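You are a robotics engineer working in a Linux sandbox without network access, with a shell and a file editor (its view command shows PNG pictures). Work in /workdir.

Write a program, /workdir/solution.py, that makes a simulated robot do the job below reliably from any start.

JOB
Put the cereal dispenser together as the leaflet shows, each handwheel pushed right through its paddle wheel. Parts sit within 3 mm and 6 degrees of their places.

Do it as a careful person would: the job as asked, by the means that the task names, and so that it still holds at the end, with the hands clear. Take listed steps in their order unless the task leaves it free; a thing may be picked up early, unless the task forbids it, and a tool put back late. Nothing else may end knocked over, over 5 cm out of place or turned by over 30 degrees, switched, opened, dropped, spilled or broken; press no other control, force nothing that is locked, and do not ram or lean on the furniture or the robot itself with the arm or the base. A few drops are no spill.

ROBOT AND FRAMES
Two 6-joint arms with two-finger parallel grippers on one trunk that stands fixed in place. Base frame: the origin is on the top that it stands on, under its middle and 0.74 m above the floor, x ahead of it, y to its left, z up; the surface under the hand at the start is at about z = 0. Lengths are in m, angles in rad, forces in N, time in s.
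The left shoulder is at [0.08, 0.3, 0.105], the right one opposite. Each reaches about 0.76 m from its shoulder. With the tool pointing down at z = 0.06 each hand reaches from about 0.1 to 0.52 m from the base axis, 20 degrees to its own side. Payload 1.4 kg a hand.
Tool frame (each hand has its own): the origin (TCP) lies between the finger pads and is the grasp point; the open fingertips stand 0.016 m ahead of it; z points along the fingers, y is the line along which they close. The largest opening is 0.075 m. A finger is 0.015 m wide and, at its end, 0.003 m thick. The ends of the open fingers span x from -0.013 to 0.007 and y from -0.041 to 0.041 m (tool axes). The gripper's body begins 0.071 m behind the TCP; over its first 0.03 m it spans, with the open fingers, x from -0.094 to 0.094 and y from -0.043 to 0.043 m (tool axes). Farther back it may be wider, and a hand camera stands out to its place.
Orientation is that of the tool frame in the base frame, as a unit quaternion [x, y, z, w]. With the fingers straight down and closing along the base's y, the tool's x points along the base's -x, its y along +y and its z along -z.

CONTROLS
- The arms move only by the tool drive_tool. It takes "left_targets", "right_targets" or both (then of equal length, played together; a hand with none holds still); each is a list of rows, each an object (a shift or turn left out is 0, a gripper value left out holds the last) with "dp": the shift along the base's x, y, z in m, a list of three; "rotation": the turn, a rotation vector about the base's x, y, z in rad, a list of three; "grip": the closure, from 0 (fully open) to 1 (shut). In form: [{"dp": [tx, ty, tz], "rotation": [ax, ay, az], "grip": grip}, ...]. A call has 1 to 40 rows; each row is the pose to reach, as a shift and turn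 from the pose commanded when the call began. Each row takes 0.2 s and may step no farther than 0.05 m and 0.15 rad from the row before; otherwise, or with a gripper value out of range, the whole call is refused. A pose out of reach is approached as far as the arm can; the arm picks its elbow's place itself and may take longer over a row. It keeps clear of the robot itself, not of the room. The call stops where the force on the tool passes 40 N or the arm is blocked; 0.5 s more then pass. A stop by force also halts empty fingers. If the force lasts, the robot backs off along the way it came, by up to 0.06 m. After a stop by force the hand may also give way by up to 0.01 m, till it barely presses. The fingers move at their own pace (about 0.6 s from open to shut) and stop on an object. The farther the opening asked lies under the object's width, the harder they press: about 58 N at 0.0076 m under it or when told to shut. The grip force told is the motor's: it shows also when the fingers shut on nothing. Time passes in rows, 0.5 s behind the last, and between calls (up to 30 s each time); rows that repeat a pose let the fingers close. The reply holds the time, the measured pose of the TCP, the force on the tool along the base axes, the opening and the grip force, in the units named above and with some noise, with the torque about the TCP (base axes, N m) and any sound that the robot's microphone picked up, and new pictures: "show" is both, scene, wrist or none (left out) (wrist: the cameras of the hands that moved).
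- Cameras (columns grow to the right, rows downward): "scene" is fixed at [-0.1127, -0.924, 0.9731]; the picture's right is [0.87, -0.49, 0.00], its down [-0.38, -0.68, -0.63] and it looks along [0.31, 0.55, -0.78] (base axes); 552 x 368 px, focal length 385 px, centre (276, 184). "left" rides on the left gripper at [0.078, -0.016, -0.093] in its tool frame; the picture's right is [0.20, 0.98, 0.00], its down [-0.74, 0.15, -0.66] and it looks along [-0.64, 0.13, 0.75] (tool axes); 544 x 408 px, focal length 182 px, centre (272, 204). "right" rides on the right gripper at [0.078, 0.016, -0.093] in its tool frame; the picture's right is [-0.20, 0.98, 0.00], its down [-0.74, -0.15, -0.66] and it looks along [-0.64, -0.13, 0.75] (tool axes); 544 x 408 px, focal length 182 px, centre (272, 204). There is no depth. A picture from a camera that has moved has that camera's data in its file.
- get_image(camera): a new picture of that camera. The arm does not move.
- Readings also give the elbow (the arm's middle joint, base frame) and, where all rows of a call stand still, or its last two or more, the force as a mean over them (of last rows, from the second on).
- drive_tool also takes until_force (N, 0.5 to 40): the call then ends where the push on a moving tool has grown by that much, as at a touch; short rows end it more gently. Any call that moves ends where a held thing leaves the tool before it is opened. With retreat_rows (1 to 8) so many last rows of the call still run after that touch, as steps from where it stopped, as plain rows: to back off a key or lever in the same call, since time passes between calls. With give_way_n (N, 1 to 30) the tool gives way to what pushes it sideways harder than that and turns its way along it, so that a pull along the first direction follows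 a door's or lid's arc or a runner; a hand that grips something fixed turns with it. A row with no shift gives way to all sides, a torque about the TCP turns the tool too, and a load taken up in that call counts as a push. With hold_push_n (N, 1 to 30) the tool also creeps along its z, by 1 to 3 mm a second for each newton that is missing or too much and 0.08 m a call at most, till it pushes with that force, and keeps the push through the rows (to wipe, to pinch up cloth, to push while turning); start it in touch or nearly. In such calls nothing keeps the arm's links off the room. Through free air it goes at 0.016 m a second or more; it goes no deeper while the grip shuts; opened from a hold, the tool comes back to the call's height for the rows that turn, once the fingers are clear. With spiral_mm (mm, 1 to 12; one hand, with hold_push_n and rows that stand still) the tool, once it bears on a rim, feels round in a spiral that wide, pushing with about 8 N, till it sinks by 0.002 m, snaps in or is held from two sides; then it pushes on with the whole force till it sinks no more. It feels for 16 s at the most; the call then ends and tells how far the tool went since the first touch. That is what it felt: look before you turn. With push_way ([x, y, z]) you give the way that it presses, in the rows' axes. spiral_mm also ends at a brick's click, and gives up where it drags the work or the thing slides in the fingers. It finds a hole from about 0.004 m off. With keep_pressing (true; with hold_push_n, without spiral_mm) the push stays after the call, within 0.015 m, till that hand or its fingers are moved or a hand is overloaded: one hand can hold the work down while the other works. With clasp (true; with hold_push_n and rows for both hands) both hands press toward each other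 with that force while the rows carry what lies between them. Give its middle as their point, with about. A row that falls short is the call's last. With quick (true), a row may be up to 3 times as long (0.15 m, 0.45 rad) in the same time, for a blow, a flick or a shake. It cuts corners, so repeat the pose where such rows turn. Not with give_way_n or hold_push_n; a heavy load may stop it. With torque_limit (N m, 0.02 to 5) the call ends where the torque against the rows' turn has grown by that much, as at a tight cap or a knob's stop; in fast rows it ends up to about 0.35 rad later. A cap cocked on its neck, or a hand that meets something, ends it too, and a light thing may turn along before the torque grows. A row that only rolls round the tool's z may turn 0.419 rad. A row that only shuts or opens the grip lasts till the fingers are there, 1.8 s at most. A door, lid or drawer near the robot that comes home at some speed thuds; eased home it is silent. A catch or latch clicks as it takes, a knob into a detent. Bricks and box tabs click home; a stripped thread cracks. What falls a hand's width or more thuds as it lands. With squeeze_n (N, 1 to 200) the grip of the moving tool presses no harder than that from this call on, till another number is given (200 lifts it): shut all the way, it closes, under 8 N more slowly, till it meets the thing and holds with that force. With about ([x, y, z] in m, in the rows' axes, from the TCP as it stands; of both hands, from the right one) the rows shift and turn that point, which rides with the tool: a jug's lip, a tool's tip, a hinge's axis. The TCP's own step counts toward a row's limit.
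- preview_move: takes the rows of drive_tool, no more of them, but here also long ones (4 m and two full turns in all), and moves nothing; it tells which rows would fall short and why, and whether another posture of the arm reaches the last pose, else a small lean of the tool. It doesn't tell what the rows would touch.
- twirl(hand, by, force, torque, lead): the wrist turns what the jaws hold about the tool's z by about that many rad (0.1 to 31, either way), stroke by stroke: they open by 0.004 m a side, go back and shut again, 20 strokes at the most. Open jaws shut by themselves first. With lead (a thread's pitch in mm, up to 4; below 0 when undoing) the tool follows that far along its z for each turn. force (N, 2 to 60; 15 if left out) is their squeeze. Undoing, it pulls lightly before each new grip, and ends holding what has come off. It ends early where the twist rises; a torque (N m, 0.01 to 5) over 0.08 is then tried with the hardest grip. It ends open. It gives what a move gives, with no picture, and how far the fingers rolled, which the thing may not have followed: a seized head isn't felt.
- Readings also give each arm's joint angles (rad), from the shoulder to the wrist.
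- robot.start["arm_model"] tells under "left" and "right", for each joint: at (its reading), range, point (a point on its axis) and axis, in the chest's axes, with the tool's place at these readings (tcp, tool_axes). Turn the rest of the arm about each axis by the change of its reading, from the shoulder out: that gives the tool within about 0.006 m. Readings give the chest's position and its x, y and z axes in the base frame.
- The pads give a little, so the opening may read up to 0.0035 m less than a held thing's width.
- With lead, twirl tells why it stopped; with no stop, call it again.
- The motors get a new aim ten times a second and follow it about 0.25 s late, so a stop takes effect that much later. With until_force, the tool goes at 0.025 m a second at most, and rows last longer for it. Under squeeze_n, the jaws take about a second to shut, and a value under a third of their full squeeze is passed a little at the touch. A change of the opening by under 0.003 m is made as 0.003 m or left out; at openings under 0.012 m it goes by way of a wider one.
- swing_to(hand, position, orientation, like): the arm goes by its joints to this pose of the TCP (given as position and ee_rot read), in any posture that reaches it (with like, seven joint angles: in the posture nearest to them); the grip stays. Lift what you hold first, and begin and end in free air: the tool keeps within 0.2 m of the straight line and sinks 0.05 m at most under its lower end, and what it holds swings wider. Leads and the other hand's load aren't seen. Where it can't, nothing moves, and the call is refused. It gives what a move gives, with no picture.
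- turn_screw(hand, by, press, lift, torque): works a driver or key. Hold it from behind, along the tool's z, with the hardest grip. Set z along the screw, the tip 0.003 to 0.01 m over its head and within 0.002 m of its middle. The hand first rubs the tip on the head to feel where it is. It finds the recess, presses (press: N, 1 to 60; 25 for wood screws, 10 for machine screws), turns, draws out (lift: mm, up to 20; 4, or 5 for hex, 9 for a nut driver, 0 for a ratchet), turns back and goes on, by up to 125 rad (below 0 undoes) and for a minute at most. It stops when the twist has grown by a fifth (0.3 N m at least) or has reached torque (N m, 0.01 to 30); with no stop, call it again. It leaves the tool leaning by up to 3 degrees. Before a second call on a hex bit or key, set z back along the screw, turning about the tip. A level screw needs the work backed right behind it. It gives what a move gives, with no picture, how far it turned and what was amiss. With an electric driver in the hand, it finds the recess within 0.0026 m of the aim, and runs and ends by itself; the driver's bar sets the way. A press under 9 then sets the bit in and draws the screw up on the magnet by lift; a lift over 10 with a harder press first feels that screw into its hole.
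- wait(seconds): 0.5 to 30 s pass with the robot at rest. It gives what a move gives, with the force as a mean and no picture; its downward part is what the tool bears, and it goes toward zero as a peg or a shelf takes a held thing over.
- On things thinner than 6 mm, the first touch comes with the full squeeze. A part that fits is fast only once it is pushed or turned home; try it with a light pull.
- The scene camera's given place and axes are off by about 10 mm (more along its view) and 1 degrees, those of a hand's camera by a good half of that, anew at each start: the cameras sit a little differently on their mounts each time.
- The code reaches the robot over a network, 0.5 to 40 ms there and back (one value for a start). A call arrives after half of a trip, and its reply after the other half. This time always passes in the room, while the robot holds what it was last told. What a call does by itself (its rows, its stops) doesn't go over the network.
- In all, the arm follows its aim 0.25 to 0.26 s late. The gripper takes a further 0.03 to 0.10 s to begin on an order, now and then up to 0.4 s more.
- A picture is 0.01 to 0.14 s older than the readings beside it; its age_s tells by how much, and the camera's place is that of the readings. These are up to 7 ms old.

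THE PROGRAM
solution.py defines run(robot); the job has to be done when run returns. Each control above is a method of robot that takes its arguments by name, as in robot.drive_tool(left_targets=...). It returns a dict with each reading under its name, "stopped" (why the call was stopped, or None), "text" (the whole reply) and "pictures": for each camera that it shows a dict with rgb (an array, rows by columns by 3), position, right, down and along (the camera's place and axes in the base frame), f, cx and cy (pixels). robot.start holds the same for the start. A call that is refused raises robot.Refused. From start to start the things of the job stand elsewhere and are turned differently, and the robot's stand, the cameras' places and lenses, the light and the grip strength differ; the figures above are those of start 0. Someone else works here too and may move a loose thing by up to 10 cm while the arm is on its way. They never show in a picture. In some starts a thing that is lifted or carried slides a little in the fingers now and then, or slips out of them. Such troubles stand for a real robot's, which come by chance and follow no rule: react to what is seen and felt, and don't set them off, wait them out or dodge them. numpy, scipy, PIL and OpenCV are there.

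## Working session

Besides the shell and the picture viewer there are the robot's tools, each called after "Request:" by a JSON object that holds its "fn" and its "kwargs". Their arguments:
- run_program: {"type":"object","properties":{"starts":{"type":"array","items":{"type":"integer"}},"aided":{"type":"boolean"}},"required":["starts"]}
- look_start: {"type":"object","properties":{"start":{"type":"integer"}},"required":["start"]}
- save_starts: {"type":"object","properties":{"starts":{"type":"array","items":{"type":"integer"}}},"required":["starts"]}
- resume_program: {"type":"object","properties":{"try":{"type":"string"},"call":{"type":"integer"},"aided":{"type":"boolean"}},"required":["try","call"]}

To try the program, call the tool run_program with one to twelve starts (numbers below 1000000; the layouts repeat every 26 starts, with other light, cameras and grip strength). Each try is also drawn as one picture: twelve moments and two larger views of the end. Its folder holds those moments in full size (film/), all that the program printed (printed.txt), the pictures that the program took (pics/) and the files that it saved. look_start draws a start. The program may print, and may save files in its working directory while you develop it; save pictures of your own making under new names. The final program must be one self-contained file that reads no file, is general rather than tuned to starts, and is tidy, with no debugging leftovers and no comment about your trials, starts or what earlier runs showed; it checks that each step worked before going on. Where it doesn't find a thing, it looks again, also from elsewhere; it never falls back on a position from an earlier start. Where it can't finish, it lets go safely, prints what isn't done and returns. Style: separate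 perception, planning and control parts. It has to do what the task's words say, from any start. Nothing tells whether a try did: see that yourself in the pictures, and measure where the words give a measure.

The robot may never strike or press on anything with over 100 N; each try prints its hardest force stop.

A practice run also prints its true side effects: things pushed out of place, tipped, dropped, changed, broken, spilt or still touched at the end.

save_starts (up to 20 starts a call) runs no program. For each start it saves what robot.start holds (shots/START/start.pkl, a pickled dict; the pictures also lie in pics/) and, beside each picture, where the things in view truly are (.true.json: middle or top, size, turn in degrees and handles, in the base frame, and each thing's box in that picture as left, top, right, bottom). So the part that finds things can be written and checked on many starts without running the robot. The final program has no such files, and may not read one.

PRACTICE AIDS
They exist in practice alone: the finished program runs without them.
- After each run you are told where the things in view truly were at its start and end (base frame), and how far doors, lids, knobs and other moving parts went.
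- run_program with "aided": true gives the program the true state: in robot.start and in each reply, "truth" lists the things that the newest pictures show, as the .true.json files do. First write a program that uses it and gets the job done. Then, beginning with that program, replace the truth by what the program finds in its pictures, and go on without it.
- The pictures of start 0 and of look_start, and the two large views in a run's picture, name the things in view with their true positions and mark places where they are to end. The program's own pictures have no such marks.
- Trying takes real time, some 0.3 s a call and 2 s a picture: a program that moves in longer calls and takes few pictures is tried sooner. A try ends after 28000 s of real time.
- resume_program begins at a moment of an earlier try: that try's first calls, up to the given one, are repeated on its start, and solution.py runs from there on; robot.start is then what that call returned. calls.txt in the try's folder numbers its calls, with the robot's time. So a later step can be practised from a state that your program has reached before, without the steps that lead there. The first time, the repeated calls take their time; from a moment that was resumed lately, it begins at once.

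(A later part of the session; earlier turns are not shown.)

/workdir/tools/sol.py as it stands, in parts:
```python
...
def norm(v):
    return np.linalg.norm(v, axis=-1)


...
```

Request:
{"fn": "run_program", "kwargs": {"starts": [1000,1001,1002,1003,1004,1005,1006,1007,1008,1009,1010,1011], "aided": false}}

```text
start 1000: the program ran to its end; ended at 1105 s after 511 calls; force stops 0; side effects: none; picture: runs/108_start1000/film.png
truly, at the start (base frame, m): dispenser stand middle [0.275, -0.195, 0.065], turned -81.0 degrees; crumb tray middle [0.16, -0.705, 0.01], turned -32.0 degrees; dispenser bridge middle [0.297, 0.307, 0.006], turned 11.0 degrees; dispenser chute middle [0.2, 0.01, 0.033], turned -92.0 degrees; paddle wheel middle [0.102, 0.061, 0.019], turned -82.0 degrees; orange handwheel middle [0.217, 0.162, 0.017], turned -90.0 degrees; cereal hopper middle [0.325, 0.015, 0.065], turned -90.0 degrees; orange hopper lid middle [0.348, 0.152, 0.016], turned -108.0 degrees; dispenser chute middle [0.138, -0.383, 0.033], turned -76.0 degrees; paddle wheel middle [0.161, -0.467, 0.019], turned -95.0 degrees; green handwheel middle [0.217, -0.562, 0.017], turned -90.0 degrees; cereal hopper middle [0.325, -0.418, 0.065], turned -95.0 degrees; green hopper lid middle [0.361, -0.536, 0.016], turned -94.0 degrees; dispenser leaflet middle [0.599, 0.146, 0.133], turned -87.0 degrees
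truly, at the end (base frame, m): dispenser stand middle [0.297, -0.198, 0.065], turned -74.0 degrees; crumb tray middle [0.297, -0.199, 0.026], turned 106.0 degrees; dispenser bridge middle [0.298, -0.199, 0.116], turned 106.0 degrees; dispenser chute middle [0.282, -0.141, 0.139], turned -72.0 degrees; paddle wheel middle [0.282, -0.14, 0.157], turned 108.0 degrees; orange handwheel middle [0.271, -0.144, 0.157], turned 114.0 degrees; cereal hopper middle [0.282, -0.141, 0.231], turned -162.0 degrees; orange hopper lid middle [0.283, -0.14, 0.305], turned -72.0 degrees; dispenser chute middle [0.314, -0.257, 0.139], turned -74.0 degrees; paddle wheel middle [0.315, -0.257, 0.157], turned -74.0 degrees; green handwheel middle [0.304, -0.261, 0.157], turned -73.0 degrees; cereal hopper middle [0.314, -0.257, 0.231], turned -74.0 degrees; green hopper lid middle [0.313, -0.256, 0.305], turned -74.0 degrees
Trying again, as the tray has moved.
The dispenser is put together.

start 1001: the program ran to its end; ended at 1076 s after 507 calls; force stops 0; side effects: none; picture: runs/108_start1001/film.png
truly, at the start (base frame, m): dispenser stand middle [0.272, -0.201, 0.065], turned -77.0 degrees; crumb tray middle [0.195, -0.693, 0.01], turned 15.0 degrees; dispenser bridge middle [0.312, 0.284, 0.006], turned 0.0 degrees; dispenser chute middle [0.192, -0.001, 0.033], turned -91.0 degrees; paddle wheel middle [0.114, 0.021, 0.019], turned -63.0 degrees; cereal hopper middle [0.33, 0.021, 0.065], turned -99.0 degrees; orange hopper lid middle [0.337, 0.154, 0.016], turned -98.0 degrees; dispenser chute middle [0.167, -0.409, 0.033], turned -102.0 degrees; paddle wheel middle [0.192, -0.501, 0.019], turned -101.0 degrees; cereal hopper middle [0.334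, -0.431, 0.065], turned -90.0 degrees; green hopper lid middle [0.406, -0.557, 0.016], turned -110.0 degrees; dispenser leaflet middle [0.599, 0.208, 0.133], turned -87.0 degrees
truly, at the end (base frame, m): dispenser stand middle [0.297, -0.2, 0.065], turned -84.0 degrees; crumb tray middle [0.296, -0.201, 0.026], turned 96.0 degrees; dispenser bridge middle [0.298, -0.2, 0.116], turned -84.0 degrees; dispenser chute middle [0.291, -0.14, 0.139], turned -84.0 degrees; paddle wheel middle [0.292, -0.14, 0.157], turned -84.0 degrees; orange handwheel middle [0.28, -0.141, 0.157], turned -90.0 degrees; cereal hopper middle [0.291, -0.14, 0.231], turned -84.0 degrees; orange hopper lid middle [0.29, -0.14, 0.305], turned -84.0 degrees; dispenser chute middle [0.304, -0.26, 0.139], turned -83.0 degrees; green handwheel middle [0.293, -0.261, 0.157], turned -85.0 degrees; cereal hopper middle [0.304, -0.259, 0.231], turned -82.0 degrees; green hopper lid middle [0.303, -0.259, 0.305], turned -82.0 degrees
Trying again, as the stand is not where it was.
The dispenser is put together.

start 1002: the program ran to its end; ended at 1082 s after 523 calls; force stops 0; side effects: none; picture: runs/108_start1002/film.png
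truly, at the start (base frame, m): dispenser stand middle [0.256, -0.302, 0.065], turned -97.0 degrees; crumb tray middle [0.29, -0.78, 0.01], turned 13.0 degrees; dispenser bridge middle [0.293, 0.2, 0.006], turned 19.0 degrees; dispenser chute middle [0.153, -0.095, 0.033], turned -83.0 degrees; paddle wheel middle [0.22, 0.0, 0.019], turned -86.0 degrees; orange handwheel middle [0.217, 0.062, 0.017], turned -90.0 degrees; cereal hopper middle [0.401, -0.102, 0.065], turned -86.0 degrees; orange hopper lid middle [0.333, 0.043, 0.016], turned -77.0 degrees; dispenser chute middle [0.115, -0.431, 0.033], turned -91.0 degrees; paddle wheel middle [0.258, -0.496, 0.019], turned -82.0 degrees; green handwheel middle [0.217, -0.662, 0.017], turned -90.0 degrees; cereal hopper middle [0.435, -0.452, 0.065], turned -126.0 degrees; green hopper lid middle [0.366, -0.614, 0.016], turned -70.0 degrees; dispenser leaflet middle [0.591, 0.09, 0.133], turned -85.0 degrees; card deck middle [0.585, 0.62, 0.01], turned -83.0 degrees
truly, at the end (base frame, m): dispenser stand middle [0.302, -0.243, 0.065], turned -98.0 degrees; crumb tray middle [0.3, -0.244, 0.026], turned -98.0 degrees; dispenser bridge middle [0.302, -0.243, 0.116], turned 82.0 degrees; dispenser chute middle [0.31, -0.183, 0.139], turned -97.0 degrees; paddle wheel middle [0.309, -0.183, 0.157], turned -97.0 degrees; orange handwheel middle [0.299, -0.181, 0.157], turned -103.0 degrees; cereal hopper middle [0.309, -0.183, 0.231], turned -97.0 degrees; orange hopper lid middle [0.309, -0.183, 0.305], turned -97.0 degrees; dispenser chute middle [0.293, -0.303, 0.139], turned -98.0 degrees; paddle wheel middle [0.294, -0.302, 0.157], turned -97.0 degrees; green handwheel middle [0.283, -0.301, 0.157], turned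 -97.0 degrees; cereal hopper middle [0.293, -0.303, 0.231], turned -97.0 degrees; green hopper lid middle [0.293, -0.302, 0.305], turned -7.0 degrees
Trying again, as the green handwheel is not where it was.
The dispenser is put together.

start 1003: the program ran to its end; ended at 1123 s after 518 calls; force stops 0; side effects: none; picture: runs/108_start1003/film.png
truly, at the start (base frame, m): dispenser stand middle [0.241, -0.302, 0.065], turned -87.0 degrees; crumb tray middle [0.219, -0.791, 0.01], turned 17.0 degrees; dispenser bridge middle [0.255, 0.199, 0.006], turned 3.0 degrees; dispenser chute middle [0.144, -0.09, 0.033], turned -100.0 degrees; paddle wheel middle [0.252, -0.041, 0.019], turned -105.0 degrees; orange handwheel middle [0.217, 0.062, 0.017], turned -90.0 degrees; cereal hopper middle [0.426, -0.166, 0.065], turned -89.0 degrees; orange hopper lid middle [0.386, -0.01, 0.016], turned -123.0 degrees; dispenser chute middle [0.289, -0.491, 0.033], turned -93.0 degrees; paddle wheel middle [0.111, -0.585, 0.019], turned -107.0 degrees; cereal hopper middle [0.413, -0.464, 0.065], turned -117.0 degrees; green hopper lid middle [0.411, -0.632, 0.016], turned -83.0 degrees; dispenser leaflet middle [0.604, 0.043, 0.133], turned -88.0 degrees; card deck middle [0.585, 0.62, 0.01], turned -83.0 degrees
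truly, at the end (base frame, m): dispenser stand middle [0.293, -0.283, 0.065], turned -91.0 degrees; crumb tray middle [0.292, -0.283, 0.026], turned 89.0 degrees; dispenser bridge middle [0.293, -0.282, 0.116], turned 89.0 degrees; dispenser chute middle [0.295, -0.222, 0.139], turned -90.0 degrees; paddle wheel middle [0.295, -0.222, 0.157], turned -90.0 degrees; orange handwheel middle [0.284, -0.222, 0.157], turned 98.0 degrees; cereal hopper middle [0.295, -0.222, 0.231], turned -179.0 degrees; orange hopper lid middle [0.294, -0.222, 0.305], turned -89.0 degrees; dispenser chute middle [0.292, -0.343, 0.139], turned -91.0 degrees; green handwheel middle [0.281, -0.343, 0.157], turned -91.0 degrees; cereal hopper middle [0.291, -0.343, 0.231], turned -91.0 degrees; green hopper lid middle [0.291, -0.342, 0.305], turned -91.0 degrees
The dispenser is put together.

start 1004: the program ran to its end; ended at 1030 s after 411 calls; force stops 0; side effects: none; picture: runs/108_start1004/film.png
truly, at the start (base frame, m): dispenser stand middle [0.225, -0.295, 0.065], turned -86.0 degrees; crumb tray middle [0.225, -0.808, 0.01], turned 8.0 degrees; dispenser bridge middle [0.238, 0.2, 0.006], turned 3.0 degrees; dispenser chute middle [0.272, -0.103, 0.033], turned -92.0 degrees; paddle wheel middle [0.197, -0.038, 0.019], turned -80.0 degrees; orange handwheel middle [0.217, 0.062, 0.017], turned -90.0 degrees; cereal hopper middle [0.4, -0.1, 0.065], turned -113.0 degrees; orange hopper lid middle [0.371, 0.04, 0.016], turned -77.0 degrees; dispenser chute middle [0.141, -0.502, 0.033], turned -70.0 degrees; paddle wheel middle [0.234, -0.588, 0.019], turned -90.0 degrees; green handwheel middle [0.217, -0.662, 0.017], turned -90.0 degrees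; cereal hopper middle [0.387, -0.436, 0.065], turned -87.0 degrees; green hopper lid middle [0.352, -0.657, 0.016], turned -81.0 degrees; dispenser leaflet middle [0.593, 0.032, 0.133], turned -92.0 degrees; card deck middle [0.585, 0.62, 0.01], turned -83.0 degrees
truly, at the end (base frame, m): dispenser stand middle [0.301, -0.295, 0.065], turned -86.0 degrees; crumb tray middle [0.3, -0.296, 0.026], turned 94.0 degrees; dispenser bridge middle [0.302, -0.072, 0.088], turned -60.0 degrees; dispenser chute middle [0.273, -0.121, 0.033], turned -84.0 degrees; paddle wheel middle [0.197, -0.038, 0.019], turned -80.0 degrees; orange handwheel middle [0.217, 0.062, 0.017], turned -90.0 degrees; cereal hopper middle [0.402, -0.101, 0.065], turned -112.0 degrees; orange hopper lid middle [0.371, 0.04, 0.016], turned -77.0 degrees; dispenser chute middle [0.141, -0.502, 0.033], turned -70.0 degrees; paddle wheel middle [0.234, -0.588, 0.019], turned -90.0 degrees; green handwheel middle [0.217, -0.662, 0.017], turned -90.0 degrees; cereal hopper middle [0.449, -0.549, 0.065], turned -156.0 degrees; green hopper lid middle [0.352, -0.657, 0.016], turned -81.0 degrees
Trying again, as the right arm stopped in row 23 (right hand): the held thing left the tool; the commanded pose is now the measured one.
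Trying again, as the bridge is not where it was.
Trying again, as the bridge is not where it was.
Trying again, as the bridge is not where it was.
Trying again, as the bridge is not where it was.
Stopping, as the hands find no way to put the bridge in.
Not done, or not in its place: bridge, chute, chute, paddle wheel, paddle wheel, orange handwheel, green handwheel, hopper, hopper, orange lid, green lid.

start 1005: the program ran to its end; ended at 2397 s after 1092 calls; force stops 0; side effects: none; picture: runs/108_start1005/film.png
truly, at the start (base frame, m): dispenser stand middle [0.241, -0.305, 0.065], turned -94.0 degrees; crumb tray middle [0.187, -0.758, 0.01], turned -3.0 degrees; dispenser bridge middle [0.313, 0.204, 0.006], turned 2.0 degrees; dispenser chute middle [0.144, -0.101, 0.033], turned -69.0 degrees; paddle wheel middle [0.225, -0.007, 0.019], turned -90.0 degrees; orange handwheel middle [0.217, 0.062, 0.017], turned -90.0 degrees; cereal hopper middle [0.352, -0.071, 0.065], turned -88.0 degrees; orange hopper lid middle [0.343, 0.048, 0.016], turned -86.0 degrees; dispenser chute middle [0.113, -0.444, 0.033], turned -111.0 degrees; paddle wheel middle [0.185, -0.576, 0.019], turned -91.0 degrees; green handwheel middle [0.217, -0.662, 0.017], turned -90.0 degrees; cereal hopper middle [0.393, -0.513, 0.065], turned -63.0 degrees; green hopper lid middle [0.384, -0.661, 0.016], turned -102.0 degrees; dispenser leaflet middle [0.585, 0.127, 0.133], turned -87.0 degrees; card deck middle [0.585, 0.62, 0.01], turned -83.0 degrees
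truly, at the end (base frame, m): dispenser stand middle [0.318, -0.299, 0.065], turned -96.0 degrees; crumb tray middle [0.317, -0.3, 0.026], turned -96.0 degrees; dispenser bridge middle [0.318, -0.299, 0.116], turned 84.0 degrees; dispenser chute middle [0.324, -0.24, 0.139], turned -96.0 degrees; orange handwheel middle [0.313, -0.238, 0.157], turned -101.0 degrees; cereal hopper middle [0.324, -0.24, 0.231], turned -95.0 degrees; orange hopper lid middle [0.323, -0.24, 0.305], turned -95.0 degrees; dispenser chute middle [0.312, -0.359, 0.139], turned -94.0 degrees; paddle wheel middle [0.312, -0.358, 0.157], turned -94.0 degrees; green handwheel middle [0.301, -0.357, 0.157], turned -94.0 degrees; cereal hopper middle [0.311, -0.358, 0.231], turned -94.0 degrees; green hopper lid middle [0.311, -0.359, 0.305], turned -94.0 degrees
Trying again, as the green handwheel does not go in.
Trying again, as the green handwheel does not go in.
Trying again, as the green handwheel does not go in.
Trying again, as the green handwheel does not go in.
Trying again, as the green handwheel does not go in.
Trying again, as the green handwheel does not go in.
Trying again, as the hopper does not go in.
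Trying again, as the orange lid does not go in.
The dispenser is put together.

start 1006: the program ran to its end; ended at 1337 s after 611 calls; force stops 0; side effects: none; picture: runs/108_start1006/film.png
truly, at the start (base frame, m): dispenser stand middle [0.203, -0.202, 0.065], turned -98.0 degrees; crumb tray middle [0.317, -0.671, 0.01], turned 14.0 degrees; dispenser bridge middle [0.301, 0.292, 0.006], turned -8.0 degrees; dispenser chute middle [0.216, 0.002, 0.033], turned -92.0 degrees; paddle wheel middle [0.266, 0.076, 0.019], turned -74.0 degrees; orange handwheel middle [0.217, 0.162, 0.017], turned -90.0 degrees; cereal hopper middle [0.371, -0.081, 0.065], turned -100.0 degrees; orange hopper lid middle [0.383, 0.119, 0.016], turned -78.0 degrees; dispenser chute middle [0.214, -0.409, 0.033], turned -102.0 degrees; paddle wheel middle [0.109, -0.444, 0.019], turned -113.0 degrees; green handwheel middle [0.217, -0.562, 0.017], turned -90.0 degrees; cereal hopper middle [0.411, -0.338, 0.065], turned -87.0 degrees; green hopper lid middle [0.343, -0.516, 0.016], turned -58.0 degrees; dispenser leaflet middle [0.59, 0.103, 0.133], turned -95.0 degrees
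truly, at the end (base frame, m): dispenser stand middle [0.291, -0.217, 0.065], turned -98.0 degrees; crumb tray middle [0.29, -0.216, 0.026], turned 82.0 degrees; dispenser bridge middle [0.291, -0.217, 0.116], turned -98.0 degrees; dispenser chute middle [0.299, -0.158, 0.139], turned -99.0 degrees; paddle wheel middle [0.299, -0.158, 0.157], turned -99.0 degrees; orange handwheel middle [0.288, -0.156, 0.157], turned -105.0 degrees; cereal hopper middle [0.299, -0.158, 0.231], turned -99.0 degrees; orange hopper lid middle [0.298, -0.158, 0.305], turned -99.0 degrees; dispenser chute middle [0.283, -0.276, 0.139], turned -97.0 degrees; paddle wheel middle [0.282, -0.276, 0.157], turned -97.0 degrees; green handwheel middle [0.272, -0.275, 0.157], turned -97.0 degrees; cereal hopper middle [0.283, -0.276, 0.231], turned -97.0 degrees; green hopper lid middle [0.284, -0.276, 0.305], turned -7.0 degrees
Trying again, as the hopper does not go in.
Trying again, as the right arm stopped in row 6 (right hand): the held thing left the tool; the commanded pose is now the measured one.
The dispenser is put together.

start 1007: the simulator could not run this start; take another

start 1008: the program ran to its end; ended at 1149 s after 540 calls; force stops 0; side effects: none; picture: runs/108_start1008/film.png
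truly, at the start (base frame, m): dispenser stand middle [0.271, -0.292, 0.065], turned -88.0 degrees; crumb tray middle [0.269, -0.801, 0.01], turned 37.0 degrees; dispenser bridge middle [0.308, 0.178, 0.006], turned 6.0 degrees; dispenser chute middle [0.143, -0.145, 0.033], turned -90.0 degrees; paddle wheel middle [0.11, -0.012, 0.019], turned -58.0 degrees; orange handwheel middle [0.217, 0.062, 0.017], turned -90.0 degrees; cereal hopper middle [0.316, -0.077, 0.065], turned -86.0 degrees; orange hopper lid middle [0.385, 0.044, 0.016], turned -92.0 degrees; dispenser chute middle [0.14, -0.403, 0.033], turned -69.0 degrees; paddle wheel middle [0.175, -0.554, 0.019], turned -89.0 degrees; green handwheel middle [0.217, -0.662, 0.017], turned -90.0 degrees; cereal hopper middle [0.412, -0.465, 0.065], turned -90.0 degrees; green hopper lid middle [0.418, -0.618, 0.016], turned -116.0 degrees; dispenser leaflet middle [0.592, 0.012, 0.133], turned -87.0 degrees; card deck middle [0.585, 0.62, 0.01], turned -83.0 degrees
truly, at the end (base frame, m): dispenser stand middle [0.319, -0.244, 0.065], turned -89.0 degrees; crumb tray middle [0.318, -0.245, 0.026], turned 91.0 degrees; dispenser bridge middle [0.319, -0.244, 0.116], turned -89.0 degrees; dispenser chute middle [0.319, -0.184, 0.139], turned -90.0 degrees; paddle wheel middle [0.318, -0.185, 0.157], turned -90.0 degrees; orange handwheel middle [0.308, -0.184, 0.157], turned -96.0 degrees; cereal hopper middle [0.319, -0.184, 0.231], turned -91.0 degrees; orange hopper lid middle [0.318, -0.185, 0.305], turned -91.0 degrees; dispenser chute middle [0.32, -0.304, 0.139], turned -88.0 degrees; paddle wheel middle [0.32, -0.304, 0.157], turned -88.0 degrees; green handwheel middle [0.309, -0.304, 0.157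], turned -90.0 degrees; cereal hopper middle [0.32, -0.304, 0.231], turned -87.0 degrees; green hopper lid middle [0.32, -0.304, 0.305], turned -87.0 degrees
Trying again, as the bridge cannot be put there as it is held.
Trying again, as the hopper has moved.
The dispenser is put together.

start 1009: the program ran to its end; ended at 1145 s after 532 calls; force stops 0; side effects: none; picture: runs/108_start1009/film.png
truly, at the start (base frame, m): dispenser stand middle [0.237, -0.205, 0.065], turned -85.0 degrees; crumb tray middle [0.152, -0.697, 0.01], turned 16.0 degrees; dispenser bridge middle [0.328, 0.289, 0.006], turned -21.0 degrees; dispenser chute middle [0.152, -0.001, 0.033], turned -117.0 degrees; paddle wheel middle [0.103, 0.086, 0.019], turned -107.0 degrees; orange handwheel middle [0.217, 0.162, 0.017], turned -90.0 degrees; cereal hopper middle [0.392, 0.004, 0.065], turned -59.0 degrees; orange hopper lid middle [0.33, 0.14, 0.016], turned -91.0 degrees; dispenser chute middle [0.137, -0.418, 0.033], turned -72.0 degrees; paddle wheel middle [0.156, -0.499, 0.019], turned -107.0 degrees; green handwheel middle [0.217, -0.562, 0.017], turned -90.0 degrees; cereal hopper middle [0.447, -0.335, 0.065], turned -99.0 degrees; green hopper lid middle [0.367, -0.503, 0.016], turned -69.0 degrees; dispenser leaflet middle [0.598, 0.132, 0.133], turned -88.0 degrees
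truly, at the end (base frame, m): dispenser stand middle [0.286, -0.198, 0.065], turned -76.0 degrees; crumb tray middle [0.286, -0.199, 0.026], turned -76.0 degrees; dispenser bridge middle [0.286, -0.198, 0.116], turned 104.0 degrees; dispenser chute middle [0.27, -0.139, 0.139], turned 104.0 degrees; paddle wheel middle [0.27, -0.139, 0.157], turned 104.0 degrees; orange handwheel middle [0.26, -0.142, 0.157], turned 110.0 degrees; cereal hopper middle [0.271, -0.138, 0.231], turned -76.0 degrees; orange hopper lid middle [0.27, -0.139, 0.305], turned -76.0 degrees; dispenser chute middle [0.3, -0.257, 0.139], turned -76.0 degrees; paddle wheel middle [0.3, -0.257, 0.157], turned -76.0 degrees; green handwheel middle [0.29, -0.26, 0.157], turned -75.0 degrees; cereal hopper middle [0.3, -0.257, 0.231], turned -76.0 degrees; green hopper lid middle [0.3, -0.257, 0.305], turned 14.0 degrees
The dispenser is put together.

start 1010: the program ran to its end; ended at 1238 s after 564 calls; force stops 0; side effects: none; picture: runs/108_start1010/film.png
truly, at the start (base frame, m): dispenser stand middle [0.2, -0.194, 0.065], turned -87.0 degrees; crumb tray middle [0.306, -0.685, 0.01], turned 0.0 degrees; dispenser bridge middle [0.281, 0.297, 0.006], turned 9.0 degrees; dispenser chute middle [0.249, 0.008, 0.033], turned -82.0 degrees; paddle wheel middle [0.26, 0.092, 0.019], turned -81.0 degrees; orange handwheel middle [0.217, 0.162, 0.017], turned -90.0 degrees; cereal hopper middle [0.352, -0.11, 0.065], turned -70.0 degrees; orange hopper lid middle [0.385, 0.144, 0.016], turned -88.0 degrees; dispenser chute middle [0.148, -0.394, 0.033], turned -87.0 degrees; paddle wheel middle [0.252, -0.432, 0.019], turned -123.0 degrees; green handwheel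 middle [0.217, -0.562, 0.017], turned -90.0 degrees; cereal hopper middle [0.384, -0.383, 0.065], turned -88.0 degrees; green hopper lid middle [0.426, -0.532, 0.016], turned -73.0 degrees; dispenser leaflet middle [0.588, 0.135, 0.133], turned -85.0 degrees
truly, at the end (base frame, m): dispenser stand middle [0.296, -0.185, 0.065], turned -92.0 degrees; crumb tray middle [0.295, -0.186, 0.026], turned 88.0 degrees; dispenser bridge middle [0.296, -0.185, 0.116], turned 88.0 degrees; dispenser chute middle [0.298, -0.124, 0.139], turned -93.0 degrees; paddle wheel middle [0.298, -0.124, 0.157], turned -93.0 degrees; orange handwheel middle [0.288, -0.124, 0.157], turned -98.0 degrees; cereal hopper middle [0.298, -0.125, 0.231], turned -93.0 degrees; orange hopper lid middle [0.297, -0.125, 0.305], turned -93.0 degrees; dispenser chute middle [0.294, -0.245, 0.139], turned -92.0 degrees; paddle wheel middle [0.294, -0.245, 0.157], turned -92.0 degrees; green handwheel middle [0.283, -0.245, 0.157], turned -91.0 degrees; cereal hopper middle [0.294, -0.245, 0.231], turned -92.0 degrees; green hopper lid middle [0.294, -0.246, 0.305], turned -2.0 degrees
Trying again, as the chute cannot be put there as it is held.
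The dispenser is put together.

start 1011: the program ran to its end; ended at 1367 s after 613 calls; force stops 0; side effects: none; picture: runs/108_start1011/film.png
truly, at the start (base frame, m): dispenser stand middle [0.205, -0.201, 0.065], turned -84.0 degrees; crumb tray middle [0.374, -0.677, 0.01], turned 12.0 degrees; dispenser bridge middle [0.28, 0.289, 0.006], turned -10.0 degrees; dispenser chute middle [0.236, 0.001, 0.033], turned -78.0 degrees; paddle wheel middle [0.149, -0.006, 0.019], turned -72.0 degrees; orange handwheel middle [0.217, 0.162, 0.017], turned -90.0 degrees; cereal hopper middle [0.369, -0.091, 0.065], turned -86.0 degrees; orange hopper lid middle [0.386, 0.044, 0.016], turned -117.0 degrees; dispenser chute middle [0.159, -0.402, 0.033], turned -91.0 degrees; paddle wheel middle [0.22, -0.494, 0.019], turned -113.0 degrees; green handwheel middle [0.217, -0.562, 0.017], turned -90.0 degrees; cereal hopper middle [0.371, -0.298, 0.065], turned -102.0 degrees; green hopper lid middle [0.352, -0.45, 0.016], turned -93.0 degrees; dispenser leaflet middle [0.583, 0.108, 0.133], turned -88.0 degrees
truly, at the end (base frame, m): dispenser stand middle [0.285, -0.184, 0.065], turned -83.0 degrees; crumb tray middle [0.284, -0.185, 0.026], turned 97.0 degrees; dispenser bridge middle [0.285, -0.184, 0.116], turned 97.0 degrees; dispenser chute middle [0.278, -0.125, 0.139], turned -83.0 degrees; paddle wheel middle [0.277, -0.124, 0.157], turned -83.0 degrees; orange handwheel middle [0.267, -0.126, 0.157], turned -88.0 degrees; cereal hopper middle [0.278, -0.125, 0.231], turned -83.0 degrees; orange hopper lid middle [0.279, -0.125, 0.305], turned -83.0 degrees; dispenser chute middle [0.292, -0.243, 0.139], turned -82.0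 degrees; paddle wheel middle [0.292, -0.243, 0.157], turned -82.0 degrees; green handwheel middle [0.282, -0.245, 0.157], turned -82.0 degrees; cereal hopper middle [0.292, -0.243, 0.231], turned -81.0 degrees; green hopper lid middle [0.292, -0.242, 0.305], turned -81.0 degrees
The dispenser is put together.
```

```bash
cd /workdir; ls runs/108_start1004 runs/108_start1001 | head -30; ls runs/108_start1004/pics | wc -l; ls runs/108_start1004/pics | tail -4; tail -3 runs/108_start1001/calls.txt | cut -c1-200
```

```text
runs/108_start1001:
calls.txt
film
film.png
pics
printed.txt
solution.py

runs/108_start1004:
calls.txt
film
film.png
pics
printed.txt
solution.py
330
449_right.json
449_right.png
452_left.json
452_left.png
505 1071.5 s drive_tool
506 1076.4 s drive_tool
507 1076.5 s get_image
```

View /workdir/runs/108_start1004/film.png

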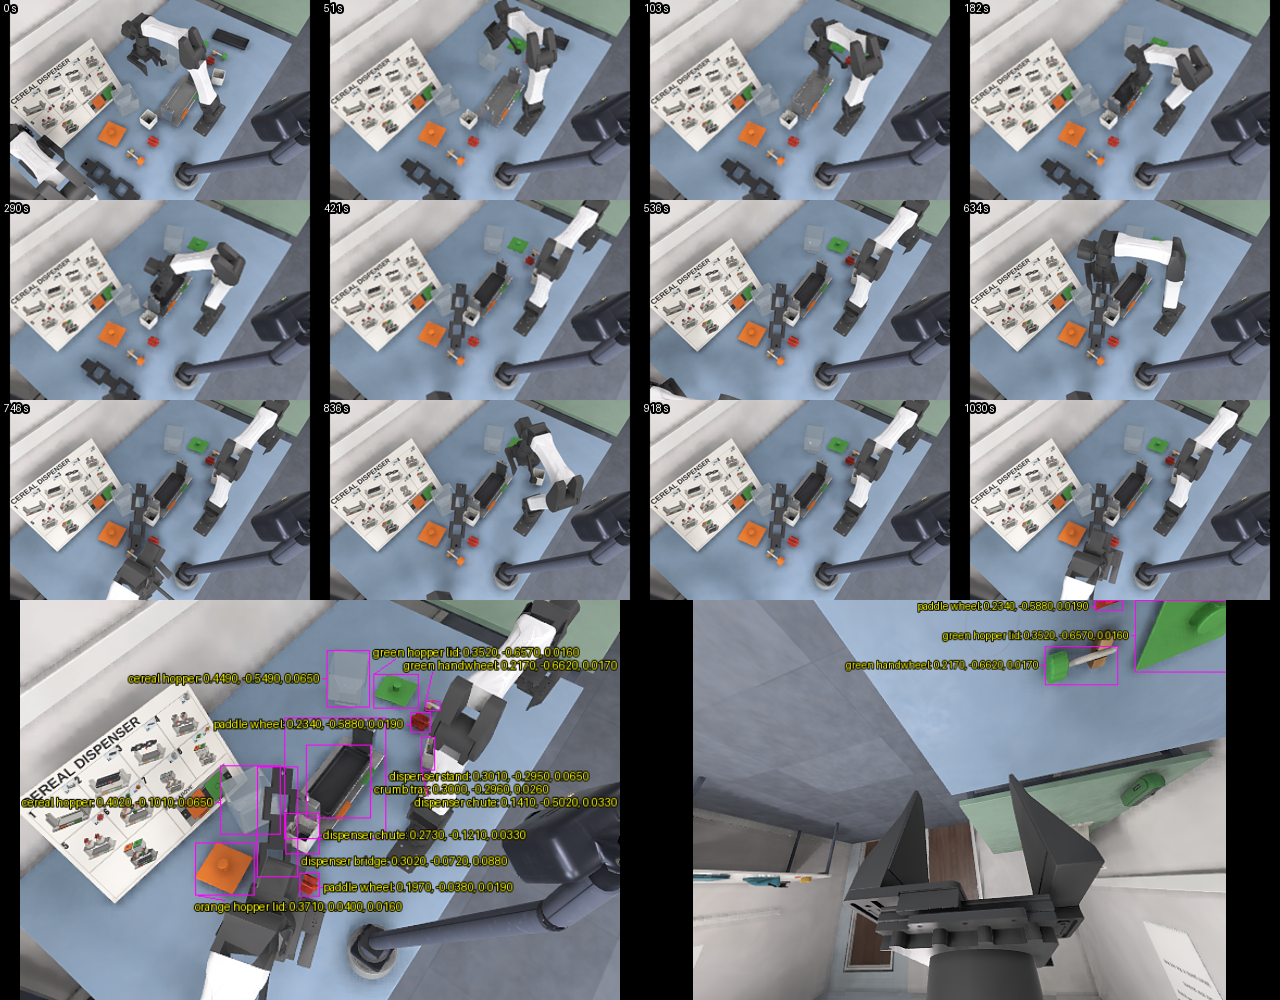

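```bash
cd /workdir; cat > /tmp/meas.py <<'E'
import numpy as np
N=None
# stand, tray, bridge, then per side (orange, green): chute, paddle, handwheel, hopper, lid: x y z yaw
D={
1000:[(297,-198,65,-74),(297,-199,26,106),(298,-199,116,106),(282,-141,139,-72),(282,-140,157,108),(271,-144,157,114),(282,-141,231,-162),(283,-140,305,-72),(314,-257,139,-74),(315,-257,157,-74),(304,-261,157,-73),(314,-257,231,-74),(313,-256,305,-74)],
1001:[(297,-200,65,-84),(296,-201,26,96),(298,-200,116,-84),(291,-140,139,-84),(292,-140,157,-84),(280,-141,157,-90),(291,-140,231,-84),(290,-140,305,-84),(304,-260,139,-83),N,(293,-261,157,-85),(304,-259,231,-82),(303,-259,305,-82)],
1002:[(302,-243,65,-98),(300,-244,26,-98),(302,-243,116,82),(310,-183,139,-97),(309,-183,157,-97),(299,-181,157,-103),(309,-183,231,-97),(309,-183,305,-97),(293,-303,139,-98),(294,-302,157,-97),(283,-301,157,-97),(293,-303,231,-97),(293,-302,305,-7)],
1003:[(293,-283,65,-91),(292,-283,26,89),(293,-282,116,89),(295,-222,139,-90),(295,-222,157,-90),(284,-222,157,98),(295,-222,231,-179),(294,-222,305,-89),(292,-343,139,-91),N,(281,-343,157,-91),(291,-343,231,-91),(291,-342,305,-91)],
1005:[(318,-299,65,-96),(317,-300,26,-96),(318,-299,116,84),(324,-240,139,-96),N,(313,-238,157,-101),(324,-240,231,-95),(323,-240,305,-95),(312,-359,139,-94),(312,-358,157,-94),(301,-357,157,-94),(311,-358,231,-94),(311,-359,305,-94)],
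1006:[(291,-217,65,-98),(290,-216,26,82),(291,-217,116,-98),(299,-158,139,-99),(299,-158,157,-99),(288,-156,157,-105),(299,-158,231,-99),(298,-158,305,-99),(283,-276,139,-97),(282,-276,157,-97),(272,-275,157,-97),(283,-276,231,-97),(284,-276,305,-7)],
1008:[(319,-244,65,-89),(318,-245,26,91),(319,-244,116,-89),(319,-184,139,-90),(318,-185,157,-90),(308,-184,157,-96),(319,-184,231,-91),(318,-185,305,-91),(320,-304,139,-88),(320,-304,157,-88),(309,-304,157,-90),(320,-304,231,-87),(320,-304,305,-87)],
1009:[(286,-198,65,-76),(286,-199,26,-76),(286,-198,116,104),(270,-139,139,104),(270,-139,157,104),(260,-142,157,110),(271,-138,231,-76),(270,-139,305,-76),(300,-257,139,-76),(300,-257,157,-76),(290,-260,157,-75),(300,-257,231,-76),(300,-257,305,14)],
1010:[(296,-185,65,-92),(295,-186,26,88),(296,-185,116,88),(298,-124,139,-93),(298,-124,157,-93),(288,-124,157,-98),(298,-125,231,-93),(297,-125,305,-93),(294,-245,139,-92),(294,-245,157,-92),(283,-245,157,-91),(294,-245,231,-92),(294,-246,305,-2)],
1011:[(285,-184,65,-83),(284,-185,26,97),(285,-184,116,97),(278,-125,139,-83),(277,-124,157,-83),(267,-126,157,-88),(278,-125,231,-83),(279,-125,305,-83),(292,-243,139,-82),(292,-243,157,-82),(282,-245,157,-82),(292,-243,231,-81),(292,-242,305,-81)]}
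names=['tray','bridge']+[c+n for c in 'og' for n in ('.chute','.paddle','.wheel','.hopper','.lid')]
nom=[(0,0,26),(0,0,116)]+[(x,y,z) for x in (-60,60) for y,z in ((0,139),(0,157),(-10.3,157),(0,231),(0,305))]
for s,r in D.items():
    a=np.radians(r[0][3]); R=np.array([[np.cos(a),np.sin(a),0],[-np.sin(a),np.cos(a),0],[0,0,1]])
    e={};t={}
    for n,p,q in zip(names,r[1:],nom):
        if p is None: continue
        e[n]=np.linalg.norm(R@(np.array(p[:3])-[*r[0][:2],0])-q); m=90 if n[2:] in('hopper','lid') else 180
        t[n]=abs((p[3]-r[0][3]+m/2)%m-m/2)
    w=max(e,key=e.get); ow=t.pop('o.wheel'); v=max(t,key=t.get)
    print(s,'worst %.1f mm (%s)'%(e[w],w),'worst turn %d (%s)'%(t[v],v),'orange wheel turn',ow,'unlisted',[n for n,p in zip(names,r[1:]) if p is None])
E
python3 /tmp/meas.py; ls runs/108_start1001/film; python3 - <<'E'
import cv2,glob,numpy as np
ims=[]
for s in (1001,1003,1005):
    fs=sorted(glob.glob(f'/workdir/runs/108_start{s}/pics/*.png'))
    fs=[f for f in fs if 'scene' not in f][-7:]
    print(s,[f.split('/')[-1] for f in fs])
    row=[cv2.resize(cv2.imread(f)[::-1,::-1],(408,306)) for f in (fs[-6],fs[-4],fs[-3],fs[-2])]
    ims.append(np.concatenate(row,1))
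cv2.imwrite('/workdir/view/a.png',np.concatenate(ims))
E
```

```text
1000 worst 2.6 mm (o.lid) worst turn 2 (o.chute) orange wheel turn 8.0 unlisted []
1001 worst 1.4 mm (tray) worst turn 2 (g.hopper) orange wheel turn 6.0 unlisted ['g.paddle']
1002 worst 2.2 mm (tray) worst turn 1 (o.chute) orange wheel turn 5.0 unlisted []
1003 worst 1.4 mm (o.chute) worst turn 2 (o.hopper) orange wheel turn 9.0 unlisted ['g.paddle']
1005 worst 1.4 mm (o.lid) worst turn 2 (g.chute) orange wheel turn 5.0 unlisted ['o.paddle']
1006 worst 1.4 mm (tray) worst turn 1 (o.chute) orange wheel turn 7.0 unlisted []
1008 worst 1.4 mm (tray) worst turn 2 (o.hopper) orange wheel turn 7.0 unlisted []
1009 worst 1.8 mm (o.hopper) worst turn 1 (g.wheel) orange wheel turn 6.0 unlisted []
1010 worst 1.4 mm (tray) worst turn 1 (o.chute) orange wheel turn 6.0 unlisted []
1011 worst 1.6 mm (g.lid) worst turn 2 (g.hopper) orange wheel turn 5.0 unlisted []
00_0s.png
01_49s.png
02_88s.png
03_150s.png
04_216s.png
05_336s.png
06_437s.png
07_595s.png
08_671s.png
09_800s.png
10_920s.png
11_1076s.png
1001 ['537_right.png', '542_left.png', '544_left.png', '546_left.png', '549_right.png', '551_right.png', '554_left.png']
1003 ['555_left.png', '557_left.png', '559_left.png', '561_left.png', '563_left.png', '565_left.png', '568_left.png']
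1005 ['975_right.png', '976_right.png', '979_right.png', '982_right.png', '985_right.png', '990_right.png', '995_right.png']
```

View /workdir/view/a.png

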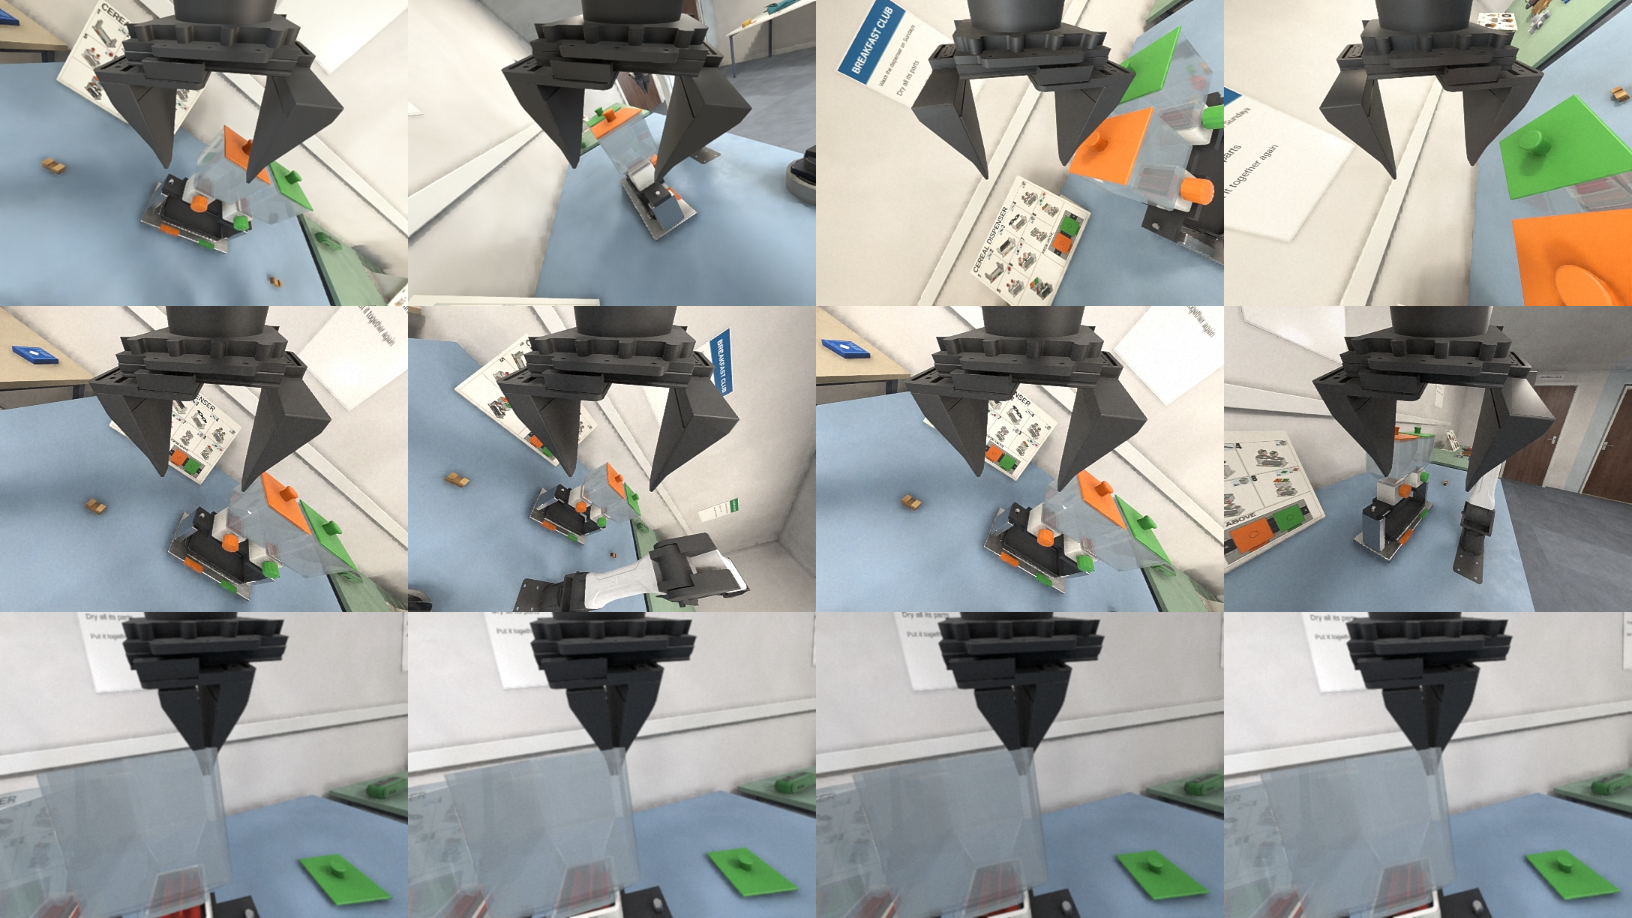

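```bash
cd /workdir; cmp solution.py runs/108_start1011/solution.py && echo same; python3 - <<'E'
import cv2,glob,numpy as np
num=lambda f:int(f.split('/')[-1].split('_')[0])
rows=[]
for s in (1003,1000,1006,1008):
    fs=sorted([f for f in glob.glob(f'/workdir/runs/108_start{s}/pics/*.png') if 'scene' not in f],key=num)
    c=[]
    for f in fs[int(len(fs)*.55):]:
        im=cv2.imread(f); b,g,r=[im[...,k].astype(int) for k in range(3)]
        m=((r>1.3*g)&(g>1.5*b)&(r>130)).astype(np.uint8)
        red=((r>2*g)&(r>2*b)&(g<1.4*b+8)&(r>70)).astype(np.uint8)
        n,_,st,ce=cv2.connectedComponentsWithStats(m)
        for k in range(1,n):
            x,y,w,h,a=st[k]
            if 500<a<6000 and .6<w/h<1.6 and a>.6*w*h:
                X,Y=int(ce[k][0]),int(ce[k][1]); near=red[max(Y-80,0):Y+80,max(X-80,0):X+80].sum()
                c.append((near,f,X,Y))
    c.sort(reverse=True); row=[]
    for near,f,X,Y in c[:1]+c[2:3]+c[5:6]+c[8:9]:
        im=cv2.copyMakeBorder(cv2.imread(f),110,110,110,110,cv2.BORDER_CONSTANT)[Y:Y+220,X:X+220][::-1,::-1]
        im=cv2.resize(im,(330,330),interpolation=cv2.INTER_CUBIC); cv2.putText(im,f'{s}/{num(f)}',(4,16),0,.55,(255,255,0),2); row.append(im)
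    while len(row)<4: row.append(np.zeros((330,330,3),np.uint8))
    rows.append(np.concatenate(row,1))
cv2.imwrite('/workdir/view/a.png',np.concatenate(rows))
E
```

```text
same
```

View /workdir/view/a.png

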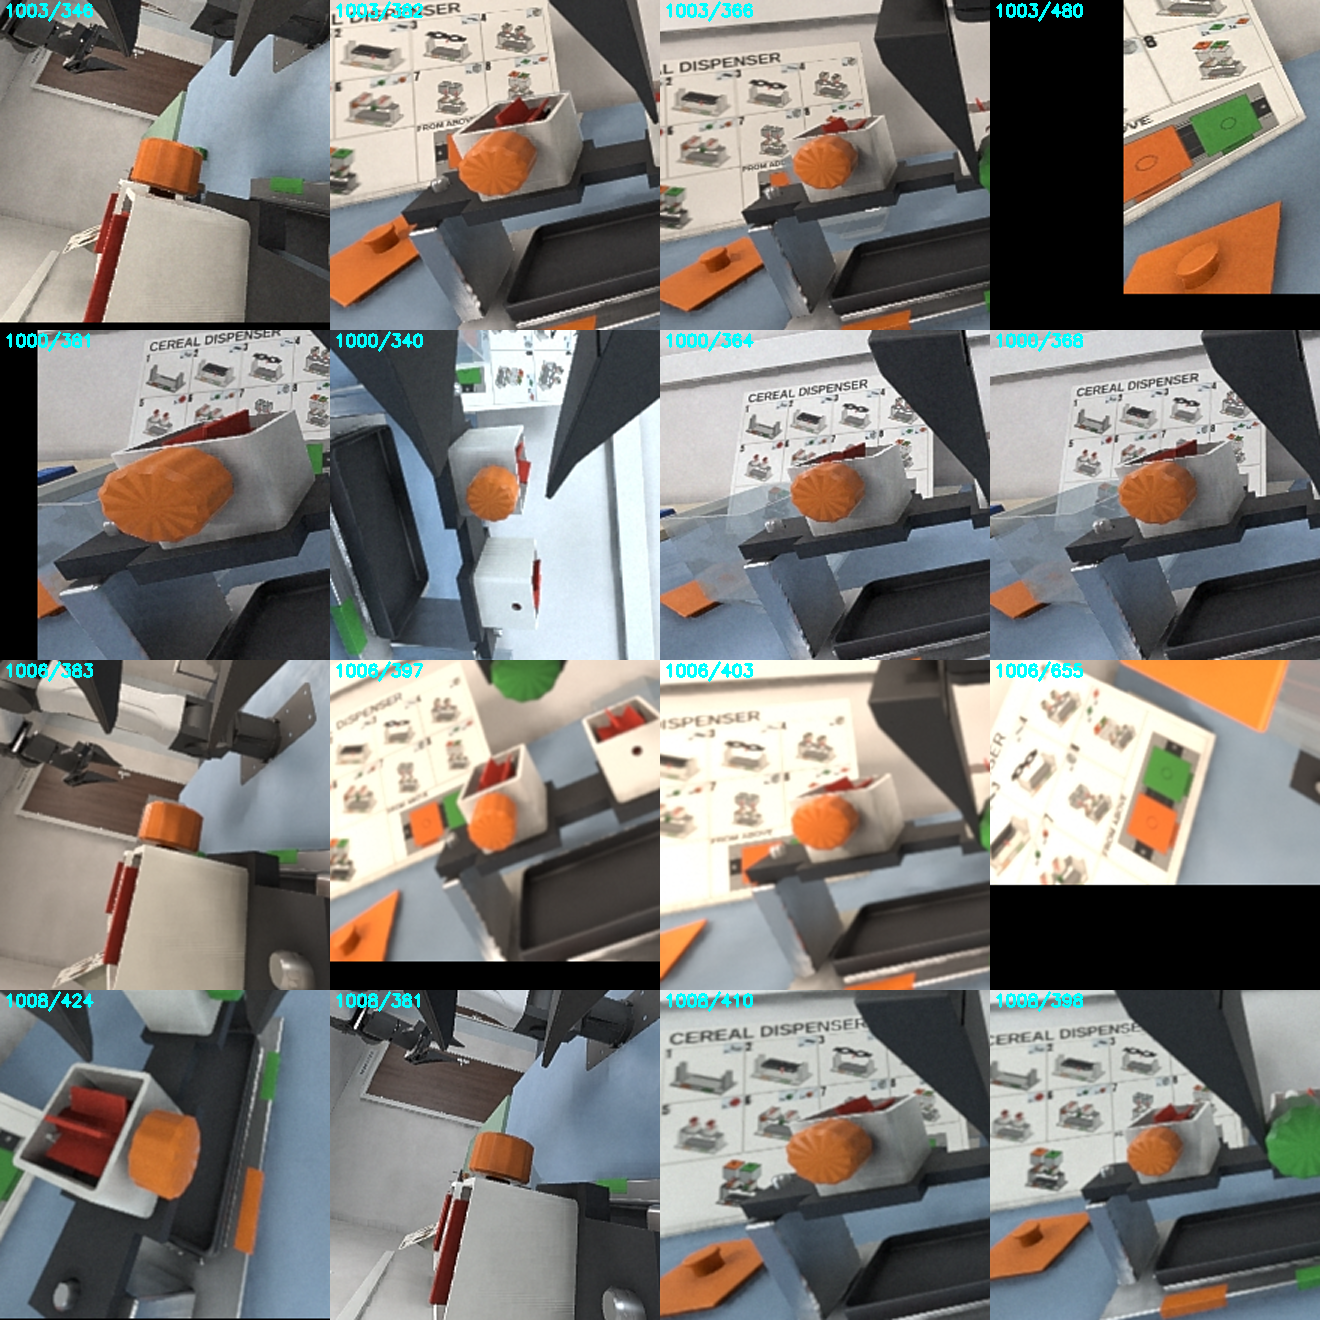

